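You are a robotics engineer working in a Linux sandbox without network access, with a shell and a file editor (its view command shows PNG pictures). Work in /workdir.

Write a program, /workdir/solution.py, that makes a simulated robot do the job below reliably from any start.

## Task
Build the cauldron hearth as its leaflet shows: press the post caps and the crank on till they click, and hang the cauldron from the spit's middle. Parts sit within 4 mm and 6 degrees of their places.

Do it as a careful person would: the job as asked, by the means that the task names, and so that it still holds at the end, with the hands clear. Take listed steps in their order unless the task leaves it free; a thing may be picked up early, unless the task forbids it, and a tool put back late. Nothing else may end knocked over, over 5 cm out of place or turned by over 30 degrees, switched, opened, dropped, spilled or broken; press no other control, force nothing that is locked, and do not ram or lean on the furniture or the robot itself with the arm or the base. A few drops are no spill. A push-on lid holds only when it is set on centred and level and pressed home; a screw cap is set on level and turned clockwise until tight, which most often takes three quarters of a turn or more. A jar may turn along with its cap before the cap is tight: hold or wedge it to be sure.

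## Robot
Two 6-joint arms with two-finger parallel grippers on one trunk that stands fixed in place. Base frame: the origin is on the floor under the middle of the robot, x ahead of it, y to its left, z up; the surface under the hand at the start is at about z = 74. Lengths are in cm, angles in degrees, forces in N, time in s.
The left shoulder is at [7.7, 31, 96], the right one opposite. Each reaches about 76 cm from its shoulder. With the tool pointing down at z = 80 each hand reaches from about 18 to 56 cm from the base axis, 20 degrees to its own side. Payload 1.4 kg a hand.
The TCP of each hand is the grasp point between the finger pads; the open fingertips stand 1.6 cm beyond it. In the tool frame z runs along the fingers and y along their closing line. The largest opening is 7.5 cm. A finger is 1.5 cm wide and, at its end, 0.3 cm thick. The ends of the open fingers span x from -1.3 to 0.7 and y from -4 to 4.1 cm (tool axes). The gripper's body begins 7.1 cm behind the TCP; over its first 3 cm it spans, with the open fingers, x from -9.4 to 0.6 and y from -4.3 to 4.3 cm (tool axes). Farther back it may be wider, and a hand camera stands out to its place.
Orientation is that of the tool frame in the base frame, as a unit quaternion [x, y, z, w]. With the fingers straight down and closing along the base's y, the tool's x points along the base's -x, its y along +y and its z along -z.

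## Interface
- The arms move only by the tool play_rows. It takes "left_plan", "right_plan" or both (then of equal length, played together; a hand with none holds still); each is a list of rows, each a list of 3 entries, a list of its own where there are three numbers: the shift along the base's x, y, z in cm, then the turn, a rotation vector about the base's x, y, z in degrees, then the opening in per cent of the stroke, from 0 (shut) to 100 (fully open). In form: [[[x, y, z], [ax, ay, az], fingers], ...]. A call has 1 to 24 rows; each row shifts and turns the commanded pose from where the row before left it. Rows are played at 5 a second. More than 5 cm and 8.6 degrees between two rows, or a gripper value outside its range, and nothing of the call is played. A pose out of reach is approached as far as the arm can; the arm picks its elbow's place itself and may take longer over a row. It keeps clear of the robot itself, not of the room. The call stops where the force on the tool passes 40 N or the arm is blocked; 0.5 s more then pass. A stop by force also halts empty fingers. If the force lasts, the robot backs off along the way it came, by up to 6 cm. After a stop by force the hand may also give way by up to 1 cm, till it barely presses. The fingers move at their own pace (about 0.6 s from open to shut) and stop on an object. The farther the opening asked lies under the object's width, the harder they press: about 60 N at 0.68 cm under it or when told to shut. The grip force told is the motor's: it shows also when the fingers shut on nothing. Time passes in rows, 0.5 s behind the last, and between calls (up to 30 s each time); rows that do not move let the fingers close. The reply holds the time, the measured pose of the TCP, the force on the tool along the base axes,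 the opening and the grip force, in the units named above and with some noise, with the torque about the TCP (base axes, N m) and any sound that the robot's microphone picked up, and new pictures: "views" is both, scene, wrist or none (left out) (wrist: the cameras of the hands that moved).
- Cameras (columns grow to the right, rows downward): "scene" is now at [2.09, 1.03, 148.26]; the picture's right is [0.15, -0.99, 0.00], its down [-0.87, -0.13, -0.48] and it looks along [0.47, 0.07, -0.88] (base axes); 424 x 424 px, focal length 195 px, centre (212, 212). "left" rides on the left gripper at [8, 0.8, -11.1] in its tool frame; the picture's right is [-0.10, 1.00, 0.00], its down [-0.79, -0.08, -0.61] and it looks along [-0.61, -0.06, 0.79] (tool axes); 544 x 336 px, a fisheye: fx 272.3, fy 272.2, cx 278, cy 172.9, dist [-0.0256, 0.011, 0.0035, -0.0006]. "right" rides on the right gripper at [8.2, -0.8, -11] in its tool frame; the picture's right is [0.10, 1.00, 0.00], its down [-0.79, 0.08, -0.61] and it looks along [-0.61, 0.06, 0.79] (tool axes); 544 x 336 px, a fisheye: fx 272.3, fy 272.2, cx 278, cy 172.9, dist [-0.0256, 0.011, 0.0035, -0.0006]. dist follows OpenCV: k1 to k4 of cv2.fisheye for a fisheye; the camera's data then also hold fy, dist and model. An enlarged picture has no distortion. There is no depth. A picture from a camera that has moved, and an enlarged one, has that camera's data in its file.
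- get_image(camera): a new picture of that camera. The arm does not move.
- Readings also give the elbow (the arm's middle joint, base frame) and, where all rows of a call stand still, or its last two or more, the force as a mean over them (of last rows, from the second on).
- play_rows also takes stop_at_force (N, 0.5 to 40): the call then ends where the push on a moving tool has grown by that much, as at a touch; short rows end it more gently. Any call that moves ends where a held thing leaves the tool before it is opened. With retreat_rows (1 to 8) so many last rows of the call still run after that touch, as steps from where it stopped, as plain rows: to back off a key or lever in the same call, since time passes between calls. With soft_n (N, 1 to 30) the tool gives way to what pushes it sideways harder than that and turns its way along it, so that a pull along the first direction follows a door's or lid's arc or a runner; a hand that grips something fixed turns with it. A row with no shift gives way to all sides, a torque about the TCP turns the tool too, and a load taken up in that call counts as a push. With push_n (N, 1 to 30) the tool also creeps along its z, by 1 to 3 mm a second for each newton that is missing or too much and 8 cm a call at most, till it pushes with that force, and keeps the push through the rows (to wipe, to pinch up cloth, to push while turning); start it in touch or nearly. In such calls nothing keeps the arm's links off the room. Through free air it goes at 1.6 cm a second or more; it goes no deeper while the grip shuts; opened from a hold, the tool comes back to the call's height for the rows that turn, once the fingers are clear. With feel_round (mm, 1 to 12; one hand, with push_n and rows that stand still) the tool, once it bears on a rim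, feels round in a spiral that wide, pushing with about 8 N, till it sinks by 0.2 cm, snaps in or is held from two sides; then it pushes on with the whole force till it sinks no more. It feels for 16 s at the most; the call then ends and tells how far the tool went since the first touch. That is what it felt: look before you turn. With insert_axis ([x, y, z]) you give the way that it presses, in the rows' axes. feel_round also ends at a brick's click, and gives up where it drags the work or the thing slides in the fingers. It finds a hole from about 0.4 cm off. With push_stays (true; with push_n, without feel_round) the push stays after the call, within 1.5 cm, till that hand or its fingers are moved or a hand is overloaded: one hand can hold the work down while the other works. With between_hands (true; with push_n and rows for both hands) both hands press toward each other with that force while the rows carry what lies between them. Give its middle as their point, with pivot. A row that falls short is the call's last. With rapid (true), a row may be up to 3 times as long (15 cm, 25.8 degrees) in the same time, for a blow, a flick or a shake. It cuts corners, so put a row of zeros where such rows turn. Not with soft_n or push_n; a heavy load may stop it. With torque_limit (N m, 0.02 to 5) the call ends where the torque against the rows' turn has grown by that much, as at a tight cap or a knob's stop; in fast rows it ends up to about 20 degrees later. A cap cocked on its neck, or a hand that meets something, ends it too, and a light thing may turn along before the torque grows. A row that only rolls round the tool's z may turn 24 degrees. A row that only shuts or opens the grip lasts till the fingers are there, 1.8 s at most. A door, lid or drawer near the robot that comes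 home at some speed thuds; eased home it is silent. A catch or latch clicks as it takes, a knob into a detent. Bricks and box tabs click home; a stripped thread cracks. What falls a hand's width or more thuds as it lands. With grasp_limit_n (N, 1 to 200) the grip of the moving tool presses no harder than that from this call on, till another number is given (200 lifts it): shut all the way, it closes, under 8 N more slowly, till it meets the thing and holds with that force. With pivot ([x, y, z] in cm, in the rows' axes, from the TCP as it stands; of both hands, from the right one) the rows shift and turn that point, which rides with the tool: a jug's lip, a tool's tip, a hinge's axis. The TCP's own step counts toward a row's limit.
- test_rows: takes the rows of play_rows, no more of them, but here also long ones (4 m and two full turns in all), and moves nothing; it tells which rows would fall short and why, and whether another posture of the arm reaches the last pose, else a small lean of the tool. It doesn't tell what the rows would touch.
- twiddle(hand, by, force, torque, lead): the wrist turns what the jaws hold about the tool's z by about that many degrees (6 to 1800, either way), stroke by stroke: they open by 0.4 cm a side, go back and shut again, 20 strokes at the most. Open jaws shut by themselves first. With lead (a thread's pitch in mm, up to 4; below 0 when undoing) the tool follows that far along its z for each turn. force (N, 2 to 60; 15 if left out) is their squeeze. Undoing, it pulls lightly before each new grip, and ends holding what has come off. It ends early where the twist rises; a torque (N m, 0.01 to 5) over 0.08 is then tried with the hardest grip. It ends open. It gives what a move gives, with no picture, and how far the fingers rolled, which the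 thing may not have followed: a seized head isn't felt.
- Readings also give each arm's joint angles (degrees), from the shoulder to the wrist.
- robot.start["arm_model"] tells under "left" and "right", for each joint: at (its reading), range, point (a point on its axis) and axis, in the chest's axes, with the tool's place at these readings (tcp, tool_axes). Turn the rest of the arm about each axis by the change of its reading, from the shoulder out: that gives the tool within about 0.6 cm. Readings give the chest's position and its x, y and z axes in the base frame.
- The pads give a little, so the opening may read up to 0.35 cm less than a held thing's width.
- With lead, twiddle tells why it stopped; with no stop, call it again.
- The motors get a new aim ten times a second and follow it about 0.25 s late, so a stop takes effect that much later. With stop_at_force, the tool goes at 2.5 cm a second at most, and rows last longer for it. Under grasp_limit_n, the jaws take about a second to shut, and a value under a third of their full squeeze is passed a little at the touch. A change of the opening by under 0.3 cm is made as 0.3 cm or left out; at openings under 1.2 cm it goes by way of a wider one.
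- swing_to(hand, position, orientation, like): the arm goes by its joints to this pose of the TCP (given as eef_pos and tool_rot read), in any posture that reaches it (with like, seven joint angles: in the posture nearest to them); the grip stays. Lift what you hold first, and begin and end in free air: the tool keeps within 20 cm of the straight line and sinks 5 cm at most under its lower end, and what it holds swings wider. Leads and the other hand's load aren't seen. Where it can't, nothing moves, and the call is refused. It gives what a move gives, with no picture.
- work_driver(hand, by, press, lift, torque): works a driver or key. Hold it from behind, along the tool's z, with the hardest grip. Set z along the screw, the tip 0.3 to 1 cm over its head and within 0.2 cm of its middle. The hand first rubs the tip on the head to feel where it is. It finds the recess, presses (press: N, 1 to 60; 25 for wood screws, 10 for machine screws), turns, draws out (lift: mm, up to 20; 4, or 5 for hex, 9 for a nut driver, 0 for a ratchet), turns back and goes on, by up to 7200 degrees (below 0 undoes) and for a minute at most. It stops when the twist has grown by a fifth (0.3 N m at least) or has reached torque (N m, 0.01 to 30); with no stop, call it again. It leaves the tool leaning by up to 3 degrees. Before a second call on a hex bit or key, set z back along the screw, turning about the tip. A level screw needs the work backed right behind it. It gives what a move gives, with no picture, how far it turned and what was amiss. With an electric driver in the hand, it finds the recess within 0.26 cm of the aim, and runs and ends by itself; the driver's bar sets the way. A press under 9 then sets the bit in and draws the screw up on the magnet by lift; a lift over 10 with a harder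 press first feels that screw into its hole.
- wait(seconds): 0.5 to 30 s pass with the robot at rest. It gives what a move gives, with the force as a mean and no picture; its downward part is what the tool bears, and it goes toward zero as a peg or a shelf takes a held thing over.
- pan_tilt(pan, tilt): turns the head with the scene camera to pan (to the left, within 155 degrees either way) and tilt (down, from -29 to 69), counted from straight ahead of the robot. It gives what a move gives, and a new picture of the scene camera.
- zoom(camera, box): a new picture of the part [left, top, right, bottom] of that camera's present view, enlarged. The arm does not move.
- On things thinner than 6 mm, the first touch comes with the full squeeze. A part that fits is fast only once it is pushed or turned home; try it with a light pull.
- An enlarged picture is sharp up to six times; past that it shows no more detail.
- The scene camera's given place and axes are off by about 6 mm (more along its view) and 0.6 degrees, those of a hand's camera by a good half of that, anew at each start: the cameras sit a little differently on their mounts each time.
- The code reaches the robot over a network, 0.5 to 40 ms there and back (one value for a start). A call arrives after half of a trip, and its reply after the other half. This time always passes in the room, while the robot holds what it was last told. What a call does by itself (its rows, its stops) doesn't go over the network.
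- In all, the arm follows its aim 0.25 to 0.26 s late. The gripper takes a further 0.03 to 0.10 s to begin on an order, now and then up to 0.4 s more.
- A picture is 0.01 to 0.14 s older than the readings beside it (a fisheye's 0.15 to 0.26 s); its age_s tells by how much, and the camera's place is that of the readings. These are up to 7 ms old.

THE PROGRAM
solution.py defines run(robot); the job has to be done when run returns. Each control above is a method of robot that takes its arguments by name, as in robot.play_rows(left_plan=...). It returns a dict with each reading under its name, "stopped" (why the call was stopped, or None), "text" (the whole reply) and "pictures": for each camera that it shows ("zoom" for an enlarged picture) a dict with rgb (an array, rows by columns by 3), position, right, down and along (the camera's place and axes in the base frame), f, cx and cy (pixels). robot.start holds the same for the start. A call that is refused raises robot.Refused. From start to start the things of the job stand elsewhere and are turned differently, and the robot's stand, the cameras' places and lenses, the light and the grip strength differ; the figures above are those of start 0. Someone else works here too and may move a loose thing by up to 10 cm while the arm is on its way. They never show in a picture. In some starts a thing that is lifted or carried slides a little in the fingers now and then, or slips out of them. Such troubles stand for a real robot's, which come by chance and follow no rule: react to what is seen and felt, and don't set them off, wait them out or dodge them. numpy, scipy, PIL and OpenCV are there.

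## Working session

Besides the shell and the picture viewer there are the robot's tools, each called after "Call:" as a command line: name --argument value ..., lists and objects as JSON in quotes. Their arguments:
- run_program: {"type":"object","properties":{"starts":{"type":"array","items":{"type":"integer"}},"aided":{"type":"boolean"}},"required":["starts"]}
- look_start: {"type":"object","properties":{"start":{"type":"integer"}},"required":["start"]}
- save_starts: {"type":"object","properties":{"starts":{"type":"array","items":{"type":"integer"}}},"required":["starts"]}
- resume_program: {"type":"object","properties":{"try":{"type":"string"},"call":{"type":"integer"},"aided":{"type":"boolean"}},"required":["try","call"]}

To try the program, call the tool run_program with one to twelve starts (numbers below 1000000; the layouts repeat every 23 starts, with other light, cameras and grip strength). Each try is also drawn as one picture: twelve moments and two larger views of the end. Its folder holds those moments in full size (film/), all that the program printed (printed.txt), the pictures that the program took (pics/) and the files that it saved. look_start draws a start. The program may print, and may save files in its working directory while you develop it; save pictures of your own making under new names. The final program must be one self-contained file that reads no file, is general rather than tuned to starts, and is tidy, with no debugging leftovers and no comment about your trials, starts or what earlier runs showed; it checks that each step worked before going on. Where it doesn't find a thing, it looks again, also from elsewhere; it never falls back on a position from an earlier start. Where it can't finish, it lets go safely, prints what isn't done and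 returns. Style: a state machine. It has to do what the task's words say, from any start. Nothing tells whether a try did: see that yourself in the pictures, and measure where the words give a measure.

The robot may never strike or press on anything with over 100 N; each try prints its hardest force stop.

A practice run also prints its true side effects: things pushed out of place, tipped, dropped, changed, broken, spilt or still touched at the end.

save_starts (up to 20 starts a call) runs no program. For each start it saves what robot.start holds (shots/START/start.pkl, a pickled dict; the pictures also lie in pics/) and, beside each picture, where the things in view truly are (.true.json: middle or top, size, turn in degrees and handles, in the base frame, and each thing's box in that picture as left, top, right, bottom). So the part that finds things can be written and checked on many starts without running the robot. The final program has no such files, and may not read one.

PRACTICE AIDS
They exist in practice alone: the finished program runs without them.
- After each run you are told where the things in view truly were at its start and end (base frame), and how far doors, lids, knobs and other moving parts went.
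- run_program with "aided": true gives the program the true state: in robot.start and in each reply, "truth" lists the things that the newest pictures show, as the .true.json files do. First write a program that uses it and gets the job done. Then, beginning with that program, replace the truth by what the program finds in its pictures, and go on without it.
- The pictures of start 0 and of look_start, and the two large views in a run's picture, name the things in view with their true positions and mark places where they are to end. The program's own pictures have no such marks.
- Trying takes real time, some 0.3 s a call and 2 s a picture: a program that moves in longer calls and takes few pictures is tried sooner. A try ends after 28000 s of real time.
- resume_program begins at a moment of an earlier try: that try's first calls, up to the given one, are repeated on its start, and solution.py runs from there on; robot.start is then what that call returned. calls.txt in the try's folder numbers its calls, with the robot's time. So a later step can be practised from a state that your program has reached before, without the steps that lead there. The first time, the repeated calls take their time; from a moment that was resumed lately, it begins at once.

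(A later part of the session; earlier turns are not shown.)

```bash
cd /workdir; cat src/00_head.py src/10_geometry.py src/20_vision.py
```

```text
from contextlib import suppress
from functools import cached_property
from itertools import chain

import cv2
import numpy as np
from scipy.linalg import block_diag
from scipy.sparse.csgraph import dijkstra
from scipy.spatial import ConvexHull, cKDTree
from scipy.spatial.transform import Rotation

# ---------------------------------------------------------------- geometry

EX, EY, EZ = np.eye(3)


def unit(v):
    v = np.asarray(v, float)
    return v / np.maximum(np.linalg.norm(v, axis=-1, keepdims=True), 1e-12)


def turn(axis, degrees):
    return cv2.Rodrigues(unit(axis) * np.radians(degrees))[0]


def rotvec(R):
    return Rotation.from_matrix(R).as_rotvec()


def turn_onto(a, b):
    """The shortest rotation that takes direction a to direction b."""
    a, b = unit(a), unit(b)
    axis = np.cross(a, b)
    if np.linalg.norm(axis) < 1e-9:
        axis = np.cross(a, EX if abs(a[0]) < 0.9 else EY)
    return turn(axis, angle(a, b))


def angle(a, b):
    return float(np.degrees(np.arccos(np.clip(unit(a) @ unit(b), -1, 1))))


def pose(R=np.eye(3), p=(0, 0, 0)):
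    """One pose, or a stack of them."""
    T = np.zeros((np.shape(R)[:-2] or np.shape(p)[:-1]) + (4, 4))
    T[..., :3, :3], T[..., :3, 3], T[..., 3, 3] = R, p, 1
    return T


def shift(*p):
    return pose(p=np.ravel(p))


def inverse(T):
    R = T[..., :3, :3].swapaxes(-1, -2)
    return pose(R, -(R @ T[..., :3, 3:])[..., 0])


def carry(T, points):
    """Points moved by one pose, or by each of a stack."""
    turned = np.asarray(points, float) @ T[..., :3, :3].swapaxes(-1, -2)
    return turned + (T[..., None, :3, 3] if np.ndim(points) > 1 else T[..., :3, 3])


def twist(A, B):
    """Shift (cm) and turn (radians) that take pose B to pose A, in the outer axes."""
    return np.r_[A[:3, 3] - B[:3, 3], rotvec(A[:3, :3] @ B[:3, :3].T)]


def nudge(T, x):
    return pose(cv2.Rodrigues(np.array(x[3:], float))[0] @ T[:3, :3], T[:3, 3] + x[:3])


def gap(A, B):
    """Distance (cm) and angle (degrees) between two poses."""
    x = twist(A, B)
    return float(np.linalg.norm(x[:3])), float(np.degrees(np.linalg.norm(x[3:])))


def spread(cm, degrees, axes=None):
    """Covariance of a pose; either figure may be given for each of the three axes."""
    sigma = np.r_[np.broadcast_to(cm, 3), np.radians(np.broadcast_to(degrees, 3))]
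    M = np.kron(np.eye(2), np.eye(3) if axes is None else axes)
    return (M * sigma ** 2) @ M.T


def about(covariance, lever):
    """Covariance of a pose that lies so far from the point about which it may turn."""
    M = np.eye(6)
    M[:3, 3:] = np.cross(np.eye(3), lever).T
    return M @ covariance @ M.T


class Solid:
    """A convex piece of a shape."""

    def __init__(self, points, colour):
        hull = ConvexHull(points)
        self.colour = colour
        self.points = hull.points[hull.vertices]
        _, first, face = np.unique(np.round(hull.equations, 3) + 0.0, axis=0,
                                   return_index=True, return_inverse=True)
        face = face.ravel()
        self.planes = hull.equations[first]
        self.centre = (self.points.min(0) + self.points.max(0)) / 2
        self.radius = np.linalg.norm(self.points - self.centre, axis=1).max()
        edges = []
        for f, neighbours in enumerate(hull.neighbors):
            for k, g in enumerate(neighbours):
                if f < g and face[f] != face[g]:
                    a, b = hull.points[np.delete(hull.simplices[f], k)]
                    edges += pieces(a, b, hull.equations[f, :3], hull.equations[g, :3])
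        self.edges = np.array(edges)
        self.triangles, self.normals = hull.points[hull.simplices], hull.equations[:, :3]


def pieces(a, b, n0, n1):
    """An edge with its two face normals, cut into lengths of 3 cm at most."""
    ends = np.linspace(a, b, int(np.linalg.norm(np.subtract(b, a)) / 3) + 2)
    return [np.array([p, q, n0, n1], float) for p, q in zip(ends, ends[1:])]


def circle(radius, z=0.0, n=24, centre=(0, 0), phase=0.0):
    a = np.radians(phase) + np.arange(n) * 2 * np.pi / n
    return np.c_[centre[0] + radius * np.cos(a), centre[1] + radius * np.sin(a), np.full(n, z)]


def rectangle(x, y, z, centre=(0, 0)):
    return np.array([[centre[0] + i * x / 2, centre[1] + j * y / 2, z]
                     for i, j in ((1, 1), (-1, 1), (-1, -1), (1, -1))])


def directions(n):
    """Unit vectors spread evenly over the sphere."""
    k = np.arange(n) + 0.5
    z, a = 1 - 2 * k / n, k * np.pi * (3 - 5 ** 0.5)
    return np.c_[np.sqrt(1 - z * z) * np.cos(a), np.sqrt(1 - z * z) * np.sin(a), z]


def box(x, y, z, colour, T=None):
    """A block between the given limits on each axis."""
    corners = [[i, j, k] for i in x for j in y for k in z]
    return Solid(carry(pose() if T is None else T, corners), colour)


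def prism(outline, z, colour, T=None):
    """A convex outline in the xy plane, drawn out between two heights."""
    return Solid(carry(pose() if T is None else T, [[*p[:2], k] for p in outline for k in z]), colour)


def band(profile, colour, n=24):
    """A ring about z in n pieces, from the (radius, z) pairs of its section."""
    circles = np.array([circle(r, z, n) for r, z in profile])
    return [Solid(circles[:, [i - 1, i]].reshape(-1, 3), colour) for i in range(n)]


def lathe(profile, colour, T=None, n=24):
    """A body of revolution about z, from (radius, z) pairs."""
    points = np.vstack([circle(r, z, n) if r else [[0, 0, z]] for r, z in profile])
    return Solid(carry(pose() if T is None else T, points), colour)


def ball(radius, height, centre, colour, n=16):
    a = np.linspace(0, np.pi, n // 2 + 1)
    profile = [(round(radius * np.sin(t), 9), height * np.cos(t)) for t in a]
    return lathe(profile, colour, shift(centre), n)


def rod(a, b, radius, colour, n=16):
    d = np.subtract(b, a)
    return lathe([(radius, 0), (radius, np.linalg.norm(d))], colour, pose(turn_onto(EZ, d), a), n)


OUTLINE, RIM, JOINT = range(3)


def mark(points, normal=EZ, kind=RIM, closed=True):
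    """Lines on a face: the rim of a hole (listed anticlockwise) or a dark joint."""
    points = list(points)
    ends = zip(points, points[1:] + points[:1] if closed else points[1:])
    return [(e, kind) for a, b in ends for e in pieces(a, b, normal, normal)]


class Shape:
    """Convex pieces and the lines drawn on them."""

    def __init__(self, solids, marks=()):
        self.solids = solids
        self.points = np.vstack([s.points for s in solids])
        self.centre = (self.points.min(0) + self.points.max(0)) / 2
        self.radius = np.linalg.norm(self.points - self.centre, axis=1).max()
        edges = np.concatenate([s.edges for s in solids])
        middle, n0, n1 = edges[:, :2].mean(1), edges[:, 2], edges[:, 3]
        bare = np.minimum(self.distance(middle + 0.03 * n0 - 0.01 * n1, 0.1),
                          self.distance(middle + 0.03 * n1 - 0.01 * n0, 0.1)) > 0
        self.edges = np.concatenate([edges[bare]] + [e[None] for e, _ in marks])
        self.kind = np.array([OUTLINE] * bare.sum() + [k for _, k in marks])
        self.sharp = (self.edges[:, 2] * self.edges[:, 3]).sum(1) < 0.6

    def surface(self, spacing):
        """Points about evenly spread over the outside, their normals, colours and the area of each."""
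        triangles = np.concatenate([s.triangles for s in self.solids])
        normals = np.concatenate([s.normals for s in self.solids])
        colours = np.array([s.colour for s in self.solids for _ in s.normals])
        sides = triangles[:, 1:] - triangles[:, :1]
        total = np.cumsum(np.linalg.norm(np.cross(sides[:, 0], sides[:, 1]), axis=1) / 2)
        k = np.searchsorted(total, np.arange(0.5, total[-1] / spacing ** 2 - 0.5) * spacing ** 2)
        u = np.outer(np.arange(len(k)), (0.7548777, 0.5698403)) % 1
        u = np.where(u.sum(1, keepdims=True) > 1, 1 - u, u)
        points = triangles[k, 0] + (u[:, :, None] * sides[k]).sum(1)
        bare = self.distance(points + 0.02 * normals[k], 0.1) > 0
        return points[bare], normals[k][bare], colours[k][bare], spacing ** 2

    @cached_property
    def dots(self):
        """Points that stand for the shape in tests of clearance."""
        points, _, _, area = self.surface(0.5)
        return self.surface(max(0.25, np.sqrt(len(points) * area / 3000)))[0]

    def blocks(self, eye, points, margin=0.0):
        """Which sight lines from eye to the points (in the shape's frame) pass through it."""
        length = np.linalg.norm(points - eye, axis=1)
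        rays = (points - eye) / length[:, None]
        length = length - 0.04 - 2 * margin
        hit = np.zeros(len(points), bool)
        for s in self.solids:
            to = s.centre - eye
            along = rays @ to
            reach = s.radius + margin
            near = np.flatnonzero(~hit & (to @ to - along ** 2 < reach ** 2) & (along - reach < length))
            if len(near):
                height = s.planes[:, :3] @ eye + s.planes[:, 3] - margin + 0.01
                slope = rays[near] @ s.planes[:, :3].T
                t = -height / np.where(np.abs(slope) < 1e-9, 1e-9, slope)
                enter = np.where(slope < 0, t, 0).max(1)
                leave = np.where(slope >= 0, t, np.inf).min(1)
                hit[near] = enter < np.minimum(leave, length[near])
        return hit

    def distance(self, points, limit=2.0):
        """About how far each point (in the shape's frame) lies outside it, up to a limit."""
        best = np.full(len(points), limit)
        close = np.flatnonzero(((points - self.centre) ** 2).sum(1) < (self.radius + limit) ** 2)
        for s in self.solids if len(close) else ():
            near = close[((points[close] - s.centre) ** 2).sum(1) < (s.radius + limit) ** 2]
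            if len(near):
                d = (points[near] @ s.planes[:, :3].T + s.planes[:, 3]).max(1)
                best[near] = np.minimum(best[near], d)
        return best


class Frame:
    """A pose, perhaps riding on another one, with the shape that sits there."""

    def __init__(self, T, parent=None, shape=None, margin=0.0):
        self.local, self.parent, self.shape, self.margin = T, parent, shape, margin

    @property
    def T(self):
        return self.local if self.parent is None else self.parent.T @ self.local

    @T.setter
    def T(self, T):
        self.local = T if self.parent is None else inverse(self.parent.T) @ T

    def attach(self, parent):
        T = self.T
        self.parent = parent
        self.T = T

    def rides_on(self, other):
        return self is other or (self.parent is not None and self.parent.rides_on(other))


# ---------------------------------------------------------------- fitting shapes to pictures

# Log colour is split into brightness and two tints; tints count more, as shadows leave them alone.
TINTS = np.array([[1 / 3, 1 / 3, 1 / 3], [1.6, -1.6, 0], [0, 1.3, -1.3]], np.float32)
# How far (cm) a body's whole outline may seem swollen or shrunk by gloss and blur.
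OUTLINE_DOUBT = 0.008


class View:
    """An enlarged (pinhole) picture, the frame of its camera and the pieces of the robot that may show in it."""

    def __init__(self, source, picture, camera, screens=()):
        self.source, self.camera, self.screens = source, camera, list(screens)
        self.balance = self.doubt = None
        self.rgb = np.asarray(picture["rgb"])
        self.f = picture["f"]
        self.centre = np.array([picture["cx"], picture["cy"]]) - 0.5
        self.size = np.array(self.rgb.shape[1::-1])
        smooth = cv2.GaussianBlur(self.rgb.astype(np.float32), (0, 0), 0.8)
        self.tone = np.log(smooth + 14) @ TINTS.T

    @cached_property
    def light(self):
        """The picture in linear light, in which blur doesn't shift an edge toward its dark side."""
        return cv2.GaussianBlur((self.rgb / np.float32(255)) ** 2.2, (0, 0), 0.7)

    def project(self, points):
        d = carry(inverse(self.camera.T), points)
        return self.centre + self.f * d[..., :2] / np.maximum(d[..., 2:], 0.5)

    def rays(self, pixels):
        d = np.c_[(np.atleast_2d(pixels) - self.centre) / self.f, np.ones(len(np.atleast_2d(pixels)))]
        return unit(d @ self.camera.T[:3, :3].T)

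    def at_height(self, pixels, z):
        eye, d = self.camera.T[:3, 3], self.rays(pixels)
        return eye + d * ((z - eye[2]) / d[:, 2])[:, None]

    def holds(self, pixels, border=0):
        return np.all((pixels >= border) & (pixels <= self.size - 1 - border), axis=-1)

    def sample(self, pixels, image=None):
        grid = pixels.reshape(len(pixels), -1, 2).astype(np.float32)
        out = cv2.remap(self.tone if image is None else image, grid, None, cv2.INTER_LINEAR,
                        borderMode=cv2.BORDER_REPLICATE)
        return out.reshape(pixels.shape[:-1] + out.shape[2:])

    def hidden(self, points, bodies):
        hit = np.zeros(len(points), bool)
        eye = self.camera.T[:3, 3]
        length = np.linalg.norm(points - eye, axis=1)
        rays = (points - eye) / length[:, None]
        for body in bodies + self.screens:
            T, reach = body.T, body.shape.radius + body.margin
            to = carry(T, body.shape.centre) - eye
            along = rays @ to
            near = np.flatnonzero(~hit & (to @ to - along ** 2 < reach ** 2) & (along - reach < length))
            if len(near):
                back = inverse(T)
                hit[near] = body.shape.blocks(carry(back, eye), carry(back, points[near]), body.margin)
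        return hit


class Edges:
    """Points on the edges of a body that a view should show."""

    def __init__(self, view, body, others, most=260):
        self.view, self.body = view, body
        shape, T = body.shape, body.T
        e = shape.edges
        eye = carry(inverse(T), view.camera.T[:3, 3])
        facing = (unit(eye - e[:, 0])[:, None] * e[:, 2:]).sum(2)
        contour = (facing[:, 0] > 0) != (facing[:, 1] > 0)
        drawn = shape.sharp | (shape.kind != OUTLINE)
        chosen = np.flatnonzero(contour | (drawn & (facing.min(1) > 0.15)))
        ends = view.project(carry(T, e[chosen, :2]))
        length = np.linalg.norm(ends[:, 1] - ends[:, 0], axis=1)
        length *= view.holds(ends, -60).any(1) & (length < 900)
        total = np.cumsum(length)
        self.step = max(3.0, length.sum() / most)
        at = np.arange(self.step / 2, length.sum(), self.step)
        k = np.minimum(np.searchsorted(total, at), len(total) - 1)
        part = ((total[k] - at) / length[k])[:, None]
        index = chosen[k]
        points = e[index, 0] * part + e[index, 1] * (1 - part)
        sight = unit(points - eye)
        outward = unit(e[index, 2] + e[index, 3])
        across = unit(np.cross(sight, e[index, 1] - e[index, 0]))
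        across *= np.where(contour[index] & ((across * outward).sum(1) < 0), -1, 1)[:, None]
        smooth = contour[index] & ~shape.sharp[index]
        across[smooth] = unit(outward - sight * (outward * sight).sum(1, keepdims=True))[smooth]
        world = carry(T, points)
        keep = view.holds(view.project(world), 3)
        self.framed = int(keep.sum())
        keep[keep] = ~shape.blocks(eye, points[keep])
        self.own = int(keep.sum())
        keep[keep] = ~view.hidden(world[keep], [b for b in others if b is not body])
        self.points, self.across = points[keep], across[keep]
        self.kind, self.contour = shape.kind[index][keep], contour[index][keep]
        self.main = self.contour | (self.kind != OUTLINE)
        self.place()

    def __len__(self):
        return len(self.points)

    def place(self):
        """Project the points and the directions across their edges."""
        T = self.body.T
        self.world = carry(T, self.points)
        self.pixels = self.view.project(self.world)
        along = np.cross(self.across @ T[:3, :3].T, unit(self.world - self.view.camera.T[:3, 3]))
        self.tangent = unit(self.view.project(self.world + 0.01 * along) - self.pixels)
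        normal = self.tangent[:, ::-1] * [1, -1]
        outward = self.view.project(self.world + 0.01 * self.across @ T[:3, :3].T) - self.pixels
        self.normal = normal * np.sign((normal * outward).sum(1, keepdims=True))

    def profile(self, pixels, reach, image=None):
        """The picture, pixel by pixel across each point's edge."""
        steps = np.arange(-reach, reach + 1)[None, :, None, None]
        side = np.array([-1.5, 0, 1.5])[None, None, :, None]
        grid = pixels[:, None, None] + steps * self.normal[:, None, None] + side * self.tangent[:, None, None]
        return self.view.sample(grid, image).mean(2)

    def steepest(self, pixels):
        """How far from these pixels the light changes fastest."""
        light, steps = self.profile(pixels, 3, self.view.light), np.arange(-2.5, 3)
        change = (light[:, 5] - light[:, 1]) / (light.mean(1) + 0.003) ** 2
        slope = np.maximum((np.diff(light, axis=1) * change[:, None]).sum(2), 0) ** 2 * np.exp(-steps ** 2 / 24)
        return slope @ steps / (slope.sum(1) + 1e-12)

    def response(self, pixels, reach):
        """How much the picture looks like each point's edge, pixel by pixel across it."""
        tone = self.profile(pixels, reach + 4)
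        out = np.linalg.norm(tone[:, 5:-3] - tone[:, 3:-5], axis=2)
        joint = self.kind == JOINT
        if joint.any():
            grey = tone[joint, :, 0]
            middle = (grey[:, 3:-5] + 2 * grey[:, 4:-4] + grey[:, 5:-3]) / 4
            sides = (grey[:, :-8] + grey[:, 1:-7] + grey[:, 7:-1] + grey[:, 8:]) / 4
            out[joint] = 1.5 * np.maximum(sides - middle, 0)
        return out

    def measure(self, reach):
        """Pick for each point the likeliest edge within reach; note where and how clear it is."""
        r = self.response(self.pixels, reach + 1)
        mid = r[:, 1:-1]
        peak = (mid >= r[:, :-2]) & (mid > r[:, 2:])
        steps = np.arange(-reach, reach + 1)
        worth = peak * mid / (mid + 0.2) * np.exp(-0.5 * (steps / (0.6 * reach)) ** 2)
        k = worth.argmax(1)
        i = np.arange(len(k))
        a, b, c = r[i, k], r[i, k + 1], r[i, k + 2]
        offset = steps[k] + np.clip(0.5 * (a - c) / np.minimum(a - 2 * b + c, -1e-6), -0.5, 0.5)
        offset += self.steepest(self.pixels + offset[:, None] * self.normal) * (self.kind != JOINT)
        self.found = self.pixels + offset[:, None] * self.normal
        self.clear = np.clip((b - 0.035) / 0.09, 0, 1) * (worth[i, k] > 0)
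        self.weight = self.clear * worth[i, k] / (worth.sum(1) + 1e-6) * np.where(self.main, 1.0, 0.4)

    def miss(self):
        return ((self.pixels - self.found) * self.normal).sum(1)

    def pull(self):
        """How each point's miss grows as the point moves in the room."""
        C = self.view.camera.T
        d = carry(inverse(C), self.world)
        n = self.normal
        g = np.c_[n, -(n * d[:, :2]).sum(1) / d[:, 2]] * (self.view.f / d[:, 2:])
        return g @ C[:3, :3].T

    def scale(self):
        """Pixels to the centimetre where the points are."""
        return self.view.f / np.linalg.norm(self.world.mean(0) - self.view.camera.T[:3, 3])

    def borne_out(self, cm=0.035):
        """How well each point lies on an edge of the picture, give or take so much."""
        return self.clear * np.exp(-0.5 * (self.miss() / max(1.3, cm * self.scale())) ** 2)

    def support(self, cm=0.035):
        """The share of the outline, rims and joints that is borne out."""
        return float(self.borne_out(cm)[self.main].mean()) if self.main.sum() > 3 else 0.0

    def evidence(self, flip):
        """Of the edges that a flip of the body would take elsewhere, the length borne out less that which isn't."""
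        telltale = self.main & (np.abs(self.body.shape.distance(carry(flip, self.points), 0.3)) > 0.15)
        return (self.borne_out()[telltale] - 0.55).sum() * self.step / self.scale()


def support(edges, cm=0.035):
    """The support of one body in several views, each counted by how much of it shows there."""
    return float(np.average([e.support(cm) for e in edges], weights=[len(e) + 1e-6 for e in edges]))


class Free:
    """A frame that a fit may move, with the covariance (in its parent's axes) that it has beforehand."""

    def __init__(self, frame, covariance):
        self.frame, self.mean, self.covariance = frame, frame.local.copy(), covariance
        self.axes = np.kron(np.eye(2), np.eye(3) if frame.parent is None else frame.parent.T[:3, :3])
        self.prior = np.linalg.inv(self.axes @ covariance @ self.axes.T)

    def centre(self):
        return self.mean if self.frame.parent is None else self.frame.parent.T @ self.mean

    def reset(self):
        self.frame.local = self.mean.copy()

    def surprise(self):
        """The square of how many standard deviations it has been moved."""
        x = twist(self.frame.T, self.centre())
        return x @ self.prior @ x


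def fit(sights, free, others, reaches=(10, 7, 5, 3, 3), most=260):
    """Move the free frames till the bodies' edges lie on those of the pictures.

    sights are (view, body) pairs; others are the bodies that may stand in front.
    Returns the edges of each sight; each Free gets the covariance that is left."""
    size = 6 * len(free)
    edges = []
    for reach in reaches:
        edges = [Edges(view, body, others, most) for view, body in sights]
        seen = [e for e in edges if len(e)]
        for e in seen:
            e.measure(reach)
        for _ in range(3 if free else 0):
            H, b = np.zeros((size, size)), np.zeros(size)
            for i, v in enumerate(free):
                s = slice(6 * i, 6 * i + 6)
                H[s, s] = v.prior
                b[s] = v.prior @ twist(v.frame.T, v.centre())
            for e in seen:
                miss, pull = e.miss(), e.pull()
                J = np.zeros((len(e), size))
                for i, v in enumerate(free):
                    sign = int(e.body.rides_on(v.frame)) - int(e.view.camera.rides_on(v.frame))
                    if sign:
                        J[:, 6 * i:6 * i + 6] = sign * np.c_[pull, np.cross(e.world - v.frame.T[:3, 3], pull)]
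                noise = 0.5 + 0.25 * reach
                w = e.weight / (1 + (miss / (0.2 + 0.3 * reach)) ** 2) ** 2 / noise ** 2 * min(1, e.step / 8)
                swelling = e.contour * np.linalg.norm(pull, axis=1) * OUTLINE_DOUBT
                shared = w * swelling / np.sqrt(1 + w @ swelling ** 2)
                H += (J.T * w) @ J - np.outer(shared @ J, shared @ J)
                b += J.T @ (w * miss) - (shared @ J) * (shared @ miss)
            C = np.linalg.inv(H)
            x = -C @ b
            for i, v in enumerate(free):
                s = slice(6 * i, 6 * i + 6)
                v.frame.T, v.covariance = nudge(v.frame.T, x[s]), v.axes.T @ C[s, s] @ v.axes
            for e in seen:
                e.place()
    return edges


def best_shift(edges, reach):
    """The shift (pixels) within reach that lays all these edges of one view on the picture's."""
    edges = [e for e in edges if len(e)]
    if not edges:
        return np.zeros(2)
    view = edges[0].view
    scale = max(1, int(np.ceil(reach / 9)))
    tone = cv2.GaussianBlur(view.tone, (0, 0), 0.6 * scale)
    du = cv2.Sobel(tone, -1, 1, 0, ksize=1) * scale
    dv = cv2.Sobel(tone, -1, 0, 1, ksize=1) * scale
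    groove = cv2.GaussianBlur(tone[..., 0], (0, 0), 2 * scale) - tone[..., 0]
    steps = np.arange(-9, 10) * scale
    shifts = np.stack(np.meshgrid(steps, steps), -1).reshape(-1, 2)
    score = np.zeros(len(shifts))
    for e in edges:
        grid, n = e.pixels[:, None] + shifts, e.normal[:, None, None]
        a, b = view.sample(grid, du), view.sample(grid, dv)
        across = np.linalg.norm(a * n[..., 0] + b * n[..., 1], axis=2)
        along = np.linalg.norm(a * n[..., 1] - b * n[..., 0], axis=2)
        r = np.maximum(np.where(e.kind[:, None] == JOINT, 3 * view.sample(grid, groove), across - along), 0)
        score += e.step * (r / (r + 0.15)).sum(0)
    score *= np.exp(-0.5 * (shifts ** 2).sum(1) / (2.0 * reach) ** 2)
    return shifts[score.argmax()].astype(float)


def take_shift(edges, pixels, free):
    """Move one free frame, as its prior likes best, so that these edges shift by so many pixels."""
    e = max(edges, key=len)
    if not len(e):
        return
    C = e.view.camera.T
    point = e.world.mean(0)
    d = carry(inverse(C), point)
    g = np.c_[np.eye(2), -d[:2] / d[2]] * e.view.f / d[2] @ C[:3, :3].T
    J = np.c_[g, np.cross(point - free.frame.T[:3, 3], g)] * (1 if e.body.rides_on(free.frame) else -1)
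    P = np.linalg.inv(free.prior)
    free.frame.T = nudge(free.frame.T, P @ J.T @ np.linalg.solve(J @ P @ J.T + np.eye(2), pixels))
```

```bash
cd /workdir; cat src/25_colour.py src/35_world.py
```

```text
# ---------------------------------------------------------------- finding shapes by their colours

# Tone of each material as against the board's, then its spread in brightness and in tint.
PALETTE = {
    "board": ((0.0, 0.0, 0.0), 0.4, 0.06), "table": ((0.2, -0.13, -0.09), 0.4, 0.055),
    "mat": ((-0.06, -0.92, -0.23), 0.35, 0.1), "holder": ((-0.1, -0.1, -0.1), 0.4, 0.06),
    "slab": ((-0.11, -0.33, -0.4), 0.25, 0.06), "paper": ((0.0, -0.32, -0.37), 0.6, 0.15),
    "white": ((0.3, -0.29, -0.32), 0.35, 0.08), "grey": ((-0.45, -0.3, -0.35), 0.35, 0.08),
    "black": ((-0.95, -0.3, -0.38), 0.35, 0.11), "steel": ((-0.1, -0.27, -0.33), 0.6, 0.11),
    "brass": ((-0.38, 0.05, 0.48), 0.45, 0.18), "copper": ((-0.43, 0.46, 0.13), 0.4, 0.14),
    "red": ((-0.42, 0.95, -0.22), 0.45, 0.26), "orange": ((-0.22, 0.58, 0.5), 0.4, 0.22),
    "bark": ((-0.55, -0.01, -0.18), 0.3, 0.07), "wood": ((-0.62, 0.25, 0.05), 0.35, 0.1),
    "brew": ((-0.36, -1.29, 1.05), 0.4, 0.3)}
GROUNDS = ("board", "table", "mat")
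BEARINGS = directions(160)


class Skin:
    """Points on a shape, and the area that each stands for as seen from each bearing."""

    def __init__(self, shape):
        points, _, _, area = shape.surface(0.3)
        self.points, normals, self.colours, area = shape.surface(np.sqrt(len(points) * area / 260))
        self.palette = sorted(set(self.colours))
        self.shown = np.array([area * np.maximum(normals @ d, 0) * ~shape.blocks(100 * d, self.points + 0.03 * normals)
                               for d in BEARINGS], np.float32)
        self.area = float(np.median(self.shown.sum(1)))


class Colours:
    """For each pixel of a view, how much more it looks like a given material than like its ground."""

    def __init__(self, view, bodies, slab):
        self.view = view
        self.tone = view.tone[::2, ::2] - view.balance
        self.ground = np.max([self.likeness(c) for c in GROUNDS], axis=0) + 0.003
        self.ground = np.maximum(self.ground, self.likeness("slab") * self.cover(slab, slab.shape.solids[:1]))
        self.known = np.zeros_like(self.ground)
        for body in bodies + view.screens:
            for colour in {s.colour for s in body.shape.solids}:
                cover = self.cover(body, [s for s in body.shape.solids if s.colour == colour])
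                if cover.any():
                    self.known = np.maximum(self.known, cv2.dilate(cover, np.ones((5, 5))) * 4 * self.likeness(colour))
        self.maps = {}

    def likeness(self, colour):
        mean, light, tint = PALETTE[colour]
        z = (self.tone - np.float32(mean)) / np.float32([light, tint, tint])
        return (1 + (z * z).sum(2) / 6) ** -4.5 * np.float32(0.06 / tint)

    def cover(self, body, solids):
        mask = np.zeros(self.tone.shape[:2], np.uint8)
        back = inverse(self.view.camera.T) @ body.T
        for solid in solids:
            d = carry(back, solid.points)
            d = d[d[:, 2] > 1]
            if len(d) > 2:
                pixels = (self.view.centre + self.view.f * d[:, :2] / d[:, 2:]) / 2
                cv2.fillConvexPoly(mask, cv2.convexHull(np.round(pixels).astype(np.int32)), 1)
        return mask

    def odds(self, colour, blur=0):
        if (colour, blur) not in self.maps:
            if blur:
                out = cv2.GaussianBlur(self.odds(colour), (0, 0), blur / 2)
            else:
                own = self.likeness(colour)
                out = (own - self.ground) / (own + self.ground + self.known)
            self.maps[colour, blur] = out
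        return self.maps[colour, blur]

    def score(self, skin, R, p, blur=0.0):
        """For each pose, the area (cm2) that looks as it should less the area that doesn't, and all that shows."""
        C = self.view.camera.T
        to_eye = C[:3, 3] - p
        shown = skin.shown[((np.einsum("nij,ni->nj", R, to_eye) - skin.points.mean(0)) @ BEARINGS.T).argmax(1)]
        d = (skin.points @ (C[:3, :3].T @ R).transpose(0, 2, 1) - (to_eye @ C[:3, :3])[:, None]).astype(np.float32)
        pixels = (np.float32(self.view.centre) + np.float32(self.view.f) * d[..., :2] / np.maximum(d[..., 2:], 1)) / 2
        blur = round(blur * self.view.f / np.linalg.norm(to_eye[0]) / 2) * 2
        total = np.zeros(len(p))
        for colour in skin.palette:
            k = skin.colours == colour
            odds = cv2.remap(self.odds(colour, blur), pixels[:, k], None, cv2.INTER_LINEAR)
            total += (odds * shown[:, k]).sum(1)
        return total, shown.sum(1)

    def spots(self, colour, z, area):
        """Patches of a colour that are about as large as the given area, as points at height z."""
        mask = (self.odds(colour, 3) > 0.25).astype(np.uint8)
        _, _, stats, centres = cv2.connectedComponentsWithStats(cv2.morphologyEx(mask, cv2.MORPH_CLOSE, np.ones((3, 3))))
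        if len(centres) < 2:
            return []
        points = self.view.at_height(2 * centres[1:], z)
        size = stats[1:, 4] * (2 * np.linalg.norm(points - self.view.camera.T[:3, 3], axis=1) / self.view.f) ** 2 / area
        return [(min(s, 1 / s), p) for s, p in zip(size, points) if 0.06 < s < 4]
# ---------------------------------------------------------------- what stands on the table

SLAB_TOP, RELIEF_CELL = 77.1, 0.1
KEY_HEIGHTS = {"brew": 2.3, "black": 0.0}
BRICK_STEPS = ((0, 3), (2.2, 1.5), (2.2, -1.5), (4.4, 0))
LEAFLET_SIZE, LEAFLET_LEAN = (42.0, 30.5), 27.0


def varied(worth, ways, n):
    """The n best, counting against each the better ones that lie the same way up."""
    order = np.argsort(-worth)
    way = ways[order]
    rank = np.array([(way[:i] == w).sum() for i, w in enumerate(way)])
    return order[np.argsort(0.02 * rank - worth[order])[:n]]


def relief(blocks):
    """A map of heights round the slab, with some upright blocks on the table."""
    steps = np.arange(-36 + RELIEF_CELL / 2, 36, RELIEF_CELL)
    heights = np.full((len(steps), len(steps)), TABLE_Z)
    for block in blocks:
        low, high = block.points.min(0), block.points.max(0)
        inside = np.ix_(*[(steps > low[k]) & (steps < high[k]) for k in (0, 1)])
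        heights[inside] = np.maximum(heights[inside], high[2])
    return heights


class Part(Frame):
    """A part of the kit; its parent is the slab, or the hand that holds it."""

    def __init__(self, kind, parent, local=None):
        super().__init__(pose() if local is None else local, parent, kind.shape, 0.05)
        self.kind, self.seat = kind, None
        self.found = self.sure = local is not None
        self.doubt = spread((0.3, 0.3, 0.05), (0.5, 0.5 if kind.name == "post" else 4, 3))

    @property
    def middle(self):
        return carry(self.T, self.shape.centre)


class World:
    """The slab, the things fixed around it and the parts."""

    def __init__(self, kinds):
        self.kinds, self.rng, self.tones = kinds, np.random.default_rng(0), {}
        self.clicked = False
        self.slab = slab = Frame(shift(45, 0, SLAB_TOP), shape=slab_shape())
        self.holders = [Frame(pose(), slab, shape, 0.1) for shape in holder_shapes()]
        self.relief = relief([box(*BOARD_EDGES, (TABLE_Z, BOARD_Z), "board"), slab.shape.solids[0]]
                             + [holder.shape.solids[0] for holder in self.holders])
        width, height = LEAFLET_SIZE
        self.leaflet = Frame(pose(turn(EY, LEAFLET_LEAN), (16, 0, TABLE_Z)), slab,
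                             Shape([box((0, 0.4), (-width / 2, width / 2), (0, height), "paper")]), 0.3)
        racked = [("post", np.eye(3), (7.8, 30, BOARD_Z)), ("post", turn(EZ, 90), (7.8, 24.2, BOARD_Z)),
                  ("spit", turn(EY, 90), (-3, -30, -0.6)), ("crank", ALONG_Y, (-2.5, -19, -1.4)),
                  ("big gear", ALONG_Y, (7, -23.9, 0.3)), ("little gear", ALONG_Y, (7, -18.4, -0.45))]
        racked += [("log", turn(EZ, 12 * k) @ ALONG_Y, (-13.8, 9.5 * k, -1.5)) for k in (1, 0, -1)]
        self.parts = [Part(kinds[name], slab, pose(R, p)) for name, R, p in racked]
        self.parts += [Part(kinds[name], slab)
                       for name in ("cauldron", "pumpkin", "toadstool", "cap", "cap", "flame", "ring")]

    def things(self, but=None):
        """All that may hide something or be in the way, the robot aside."""
        return [self.slab, self.leaflet] + self.holders + [p for p in self.parts if p.found and p is not but]

    def headroom(self):
        """How high the parts may stand whose places aren't known."""
        return max([p.kind.height for p in self.parts if not p.found], default=0.0)

    def level(self, points):
        """Height of the table, the board, the slab or a holder under these points."""
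        cells = (carry(inverse(self.slab.T), points)[..., :2] / RELIEF_CELL + len(self.relief) / 2).astype(int)
        cells = np.clip(cells, 0, len(self.relief) - 1)
        return SLAB_TOP + self.relief[cells[..., 0], cells[..., 1]]

    def on_table(self, points):
        x, y, _ = np.moveaxis(carry(inverse(self.slab.T), points), -1, 0)
        behind = carry(inverse(self.leaflet.T), points)
        screened = (behind[..., 0] > -0.5) & (np.abs(behind[..., 1]) < LEAFLET_SIZE[0] / 2 + 3)
        return (x > TABLE_FRONT - 0.5) & (x < 30) & (np.abs(y) < 56) & ~screened

    def balance(self, view, usual):
        """The tone that the board has in this view, judged from all the bare ground in it."""
        pixels = np.stack(np.meshgrid(*[np.linspace(8, n - 8, 22) for n in view.size]), -1).reshape(-1, 2)
        pixels = pixels[view.rays(pixels)[:, 2] < -0.15]
        tones = []
        for colour, z in (("slab", 0), ("board", BOARD_Z), ("table", TABLE_Z)) if len(pixels) else ():
            points = view.at_height(pixels, SLAB_TOP + z + 0.1)
            x, y, _ = carry(inverse(self.slab.T), points).T
            use = (np.abs(self.level(points) - SLAB_TOP - z) < 0.1) & self.on_table(points)
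            use &= (colour != "table") | (np.abs(y) > 33) | (x > 15)
            use[use] = ~view.hidden(points[use], self.things())
            if use.any():
                tones += list(view.sample(pixels[use]) - PALETTE[colour][0])
        tones = np.reshape(tones, (-1, 3))
        if usual is not None:
            tones = tones[np.abs(tones - usual)[:, 1:].max(1) < 0.15]
        if len(tones) < 25:
            return usual
        return np.float32([np.percentile(tones[:, 0], 65), *np.median(tones[:, 1:], axis=0)])

    def colours(self, view, part=None):
        if view.balance is None:
            view.balance = self.balance(view, self.tones.get(view.source))
            self.tones.setdefault(view.source, view.balance)
        return Colours(view, self.things(part)[1:], self.slab)

    def find_slab(self, view):
        """Lay the slab on the dark grey oblong that its edges and joints fit best."""
        steps = np.arange(-80, 81) / 2
        grid = np.stack(np.meshgrid(steps, steps, [0.0], indexing="ij"), -1)[:, :, 0]
        guesses, given = [], view.camera.T
        for yaw in range(-30, 31, 6):
            points = carry(pose(turn(EZ, yaw), (45, 0, SLAB_TOP)), grid)
            warmth = view.sample(view.project(points)).sum(2)
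            contrast = cv2.blur(warmth, (61, 43)) - cv2.blur(warmth, (49, 31))
            contrast[np.hypot(grid[..., 0], grid[..., 1]) > 25] = -9
            best = np.unravel_index(contrast.argmax(), contrast.shape)
            guesses.append((-contrast[best], yaw, points[best]))
        for _, yaw, point in sorted(guesses, key=lambda g: g[0])[:5]:
            self.slab.T, view.camera.T = pose(turn(EZ, yaw), point), given
            free = [Free(self.slab, spread((2, 2, 0.001), (0.001, 0.001, 5))), Free(view.camera, spread(0.6, 0.2))]
            for reach in (27, 9):
                edges = [Edges(view, self.slab, [])]
                take_shift(edges, best_shift(edges, reach), free[0])
            if fit([(view, self.slab)], free, [], (10, 8, 6, 4, 3, 2), 700)[0].support() > 0.6:
                return True
        return False

    def find_camera(self, view, far_off):
        """The support, pose and covariance of the camera that has this view of the slab.

        The joints look alike a brick farther on, so a camera that may be far off is tried there too."""

        def settle(T, reaches):
            view.camera = Frame(T)
            free = Free(view.camera, spread(1, 4))
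            for reach in reaches:
                edges = [Edges(view, self.slab, [])]
                take_shift(edges, best_shift(edges, reach), free)
            edges = fit([(view, self.slab)], [free], self.things(), (12, 9, 7, 5, 3, 2), 600)
            return support(edges), view.camera.T, free.covariance

        given = view.camera.T
        fits = [settle(given, (20, 9))]
        if far_off:
            fits += [settle(given @ pose(turn(EZ, roll)), (60, 9)) for roll in range(-8, 9, 2)]
            best = max(fits, key=lambda f: f[0])[1]
            fits += [settle(shift(k * self.slab.T[:3, :2] @ step) @ best, ()) for step in BRICK_STEPS for k in (1, -1)]
        return max(fits, key=lambda f: f[0])

    def find_leaflet(self, view):
        """Stand the leaflet where pale paper meets the table along its foot and its lower sides."""
        half = LEAFLET_SIZE[0] / 2
        border = [(0, y, 0, 0, -1) for y in np.linspace(1 - half, half - 1, 14)]
        border = np.array(border + [(0, k * half, z, k, 0) for k in (1, -1) for z in np.arange(1, 8)])
        outward = np.c_[np.zeros(len(border)), border[:, 3:]]
        places = np.stack(np.meshgrid(np.arange(13, 30, 0.5), np.arange(-16, 16, 0.5), [TABLE_Z]), -1).reshape(-1, 3)
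        strange = np.minimum(np.linalg.norm((view.tone - view.balance - np.float32(PALETTE["slab"][0]))[..., 1:], axis=2), 0.3)
        best = (-np.inf, None)
        for yaw in range(-24, 25, 2):
            R = turn(EZ, yaw) @ turn(EY, LEAFLET_LEAN)
            outside, inside = [view.sample(view.project(carry(self.slab.T, places[:, None] + (border[:, :3] + k * outward) @ R.T)),
                                           strange).sum(1) for k in (0.5, -0.5)]
            i = (outside - inside).argmax()
            best = max(best, (outside[i] - inside[i], pose(R, places[i])), key=lambda b: b[0])
        self.leaflet.local = best[1]

    def drop(self, kind, R, p):
        """The same poses, lowered or raised till they rest on the ground, and how odd each would be."""
        points = kind.skin.points[::2] @ R.transpose(0, 2, 1) + p[:, None]
        level = self.level(points)
        slant = np.arccos(np.minimum((R[:, 2] @ kind.ups.T).max(1), 1))
        oddness = np.minimum(slant / 0.3, 1) * np.where(np.ptp(level, axis=1) > 0, 0.02, 0.12)
        oddness += 0.06 * (R[:, 2] @ kind.rests[0] < 0.8) * kind.stands
        return p + np.outer((level - points[..., 2]).max(1), EZ), oddness

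    def search(self, part, maps, spot, reach=0.8):
        """The few poses of a part about a spot that best agree with the colours in some views."""
        kind, rng = part.kind, self.rng
        centre = kind.shape.centre

        def rate(R, middle, lift, blur):
            p, oddness = self.drop(kind, R, middle - R @ centre)
            p = p + np.outer(lift, EZ)
            worth = sum(m.score(kind.skin, R, p, blur)[0] for m in maps) / len(maps) / kind.skin.area
            return worth - oddness - 0.15 * lift, p

        R = [turn(EZ, rng.uniform(0, 360)) @ turn_onto(kind.rests[i % len(kind.rests) * (i % 3 > 0)], EZ)
             for i in range(500)]
        R = np.concatenate([R, Rotation.random(400, rng).as_matrix()])
        middle, lift = spot + rng.normal(0, reach / 2, (len(R), 3)), np.zeros(len(R))
        worth, p = rate(R, middle, lift, 0.4)
        for keep, size, blur in ((48, 1.0, 0.3), (32, 0.7, 0.3), (24, 0.5, 0.15), (16, 0.3, 0.1), (12, 0.2, 0.0),
                                 (12, 0.1, 0.0), (12, 0.05, 0.0)):
            best = np.repeat(varied(worth, kind.way_up(R), keep), 30)
            noise = rng.normal(0, size, (len(best), 7)) * (np.arange(len(best)) % 30 > 0)[:, None]
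            noise[:, 3:5] *= rng.random((len(best), 1)) < 0.5
            R = Rotation.from_rotvec(noise[:, 3:6] * 0.6 / max(1, kind.shape.radius / 4)).as_matrix() @ R[best]
            middle = middle[best] + noise[:, :3] * 0.7
            lift = np.maximum(lift[best] + 0.6 * noise[:, 6] * (len(maps) > 1), 0)
            worth, p = rate(R, middle, lift, blur)
            best = worth.reshape(-1, 30).argmax(1) + 30 * np.arange(keep)
            R, middle, lift, worth, p = R[best], middle[best], lift[best], worth[best], p[best]
        poses = []
        for i in np.argsort(-worth):
            T = pose(R[i], p[i])
            if worth[i] > 0.1 and worth[i] > worth.max() - 0.15 and all(kind.apart(T, U) > 0.3 for U in poses):
                poses.append(T)
        return poses[:6]

    def leanings(self, kind, T, maps):
        """Poses about T, tilted this way and that, which agree with the colours in some views."""
        R = Rotation.from_rotvec(self.rng.normal(0, 0.25, (600, 3))).as_matrix() @ T[:3, :3]
        middles = carry(T, kind.shape.centre) + self.rng.normal(0, 0.25, (len(R), 3))
        p = self.drop(kind, R, middles - R @ kind.shape.centre)[0]
        return pose(R, p)[np.argsort(-sum(m.score(kind.skin, R, p)[0] for m in maps))[:50]]

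    def overturnings(self, part, T, views):
        """The few ways to point a round part's axis, about its bulk at T, that bring its edges near those in some views."""
        skin = part.kind.skin
        bulk = skin.points[skin.colours == part.kind.keys[0]].mean(0)
        R = np.array([turn_onto(EZ, axis) for axis in directions(500)])
        poses, worth = pose(R, carry(T, bulk) - R @ bulk), []
        for part.T in poses:
            edges = [Edges(view, part, [], 70) for view in views]
            for e in filter(len, edges):
                e.measure(12)
            worth.append(support(edges, 0.1))
        return poses[np.argsort(worth)[-8:]]

    def flips(self, part, views, hands, trust):
        """Turn a part the other way round if the evidence for that outweighs some trust; tells whether it did."""
        flip, before, evidence = part.kind.flip, part.local, []
        if flip is None:
            return False
        for part.local in (before, before @ flip):
            edges = fit([(v, part) for v in views], [Free(part, spread(0.2, 4))] + hands, self.things(), (8, 5, 3), 500)
            evidence.append(sum(e.evidence(flip) for e in edges if len(e)))
            for hand in hands:
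                hand.reset()
        flipped = evidence[1] > evidence[0] + trust
        if not flipped:
            part.local = before
        return flipped

    def locate(self, part, maps, spot, guesses=(), reach=0.8):
        """Set a part to its likeliest pose about a spot; returns its colour agreement and edge support."""
        views, others = [m.view for m in maps], self.things(part)
        hands = [Free(view.camera.parent, view.doubt) for view in views[1:]]

        def settle(T):
            part.T = T
            free = Free(part, spread((0.3, 0.3, 0.1 * len(maps)), 6))
            edges = fit([(v, part) for v in views], [free] + hands, others, (12, 8, 5, 3)[-2 - len(maps):], 200)
            R, p = part.T[None, :3, :3], part.T[None, :3, 3]
            area, whole = np.sum([m.score(part.kind.skin, R, p) for m in maps], axis=0).ravel()
            backing = support(edges) * min(1, 1.5 * sum(map(len, edges)) / (sum(e.own for e in edges) + 1))
            (resting,), (oddness,) = self.drop(part.kind, R, p)
            backing -= 0.3 * np.clip(resting[2] - p[0, 2] - 0.35, 0, 0.6)
            worth = area / len(maps) / part.kind.skin.area + 0.5 * len(maps) * backing - oddness
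            result = worth, area / whole, backing, part.T, free.covariance + spread(0.2, 2)
            for hand in hands:
                hand.reset()
            return result

        fits = [(-9, 0.0, 0.0, part.T, part.doubt)] + [settle(T) for T in [*guesses, *self.search(part, maps, spot, reach)]]
        _, _, backing, T, _ = max(fits, key=lambda f: f[0])
        if hands and backing > 0.2:
            fits += [settle(T @ pose(turn(EZ, a))) for a in part.kind.phases]
            if part.kind.round and backing < 0.7:
                fits += [settle(U) for U in self.overturnings(part, T, views)]
            for leaning in self.leanings(part.kind, T, maps):
                _, _, backing, best, _ = max(fits, key=lambda f: f[0])
                if backing < 0.75:
                    fits += [settle(leaning), settle(nudge(best, self.rng.normal(0, 0.08, 6)))]
        _, agreement, backing, part.T, part.doubt = max(fits, key=lambda f: f[0])
        if hands and self.flips(part, views, hands, 0.0):
            _, agreement, backing, part.T, part.doubt = settle(part.T)
        rivals = [p for p in self.parts if p.found and p is not part and (p.kind is part.kind or not p.seat)]
        vacant = all(np.linalg.norm(p.middle - part.middle) > 1.2 for p in rivals)
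        return agreement, backing * (vacant and self.on_table(part.middle))

    def spots(self, part, colours):
        """Places in a view where a part may lie, the likeliest first."""
        kind = part.kind
        spots = [s for key in kind.keys for s in colours.spots(key, SLAB_TOP + KEY_HEIGHTS.get(key, -1.1), kind.skin.area)]
        return [point for _, point in sorted(spots, key=lambda s: -s[0]) if self.on_table(point)]
```

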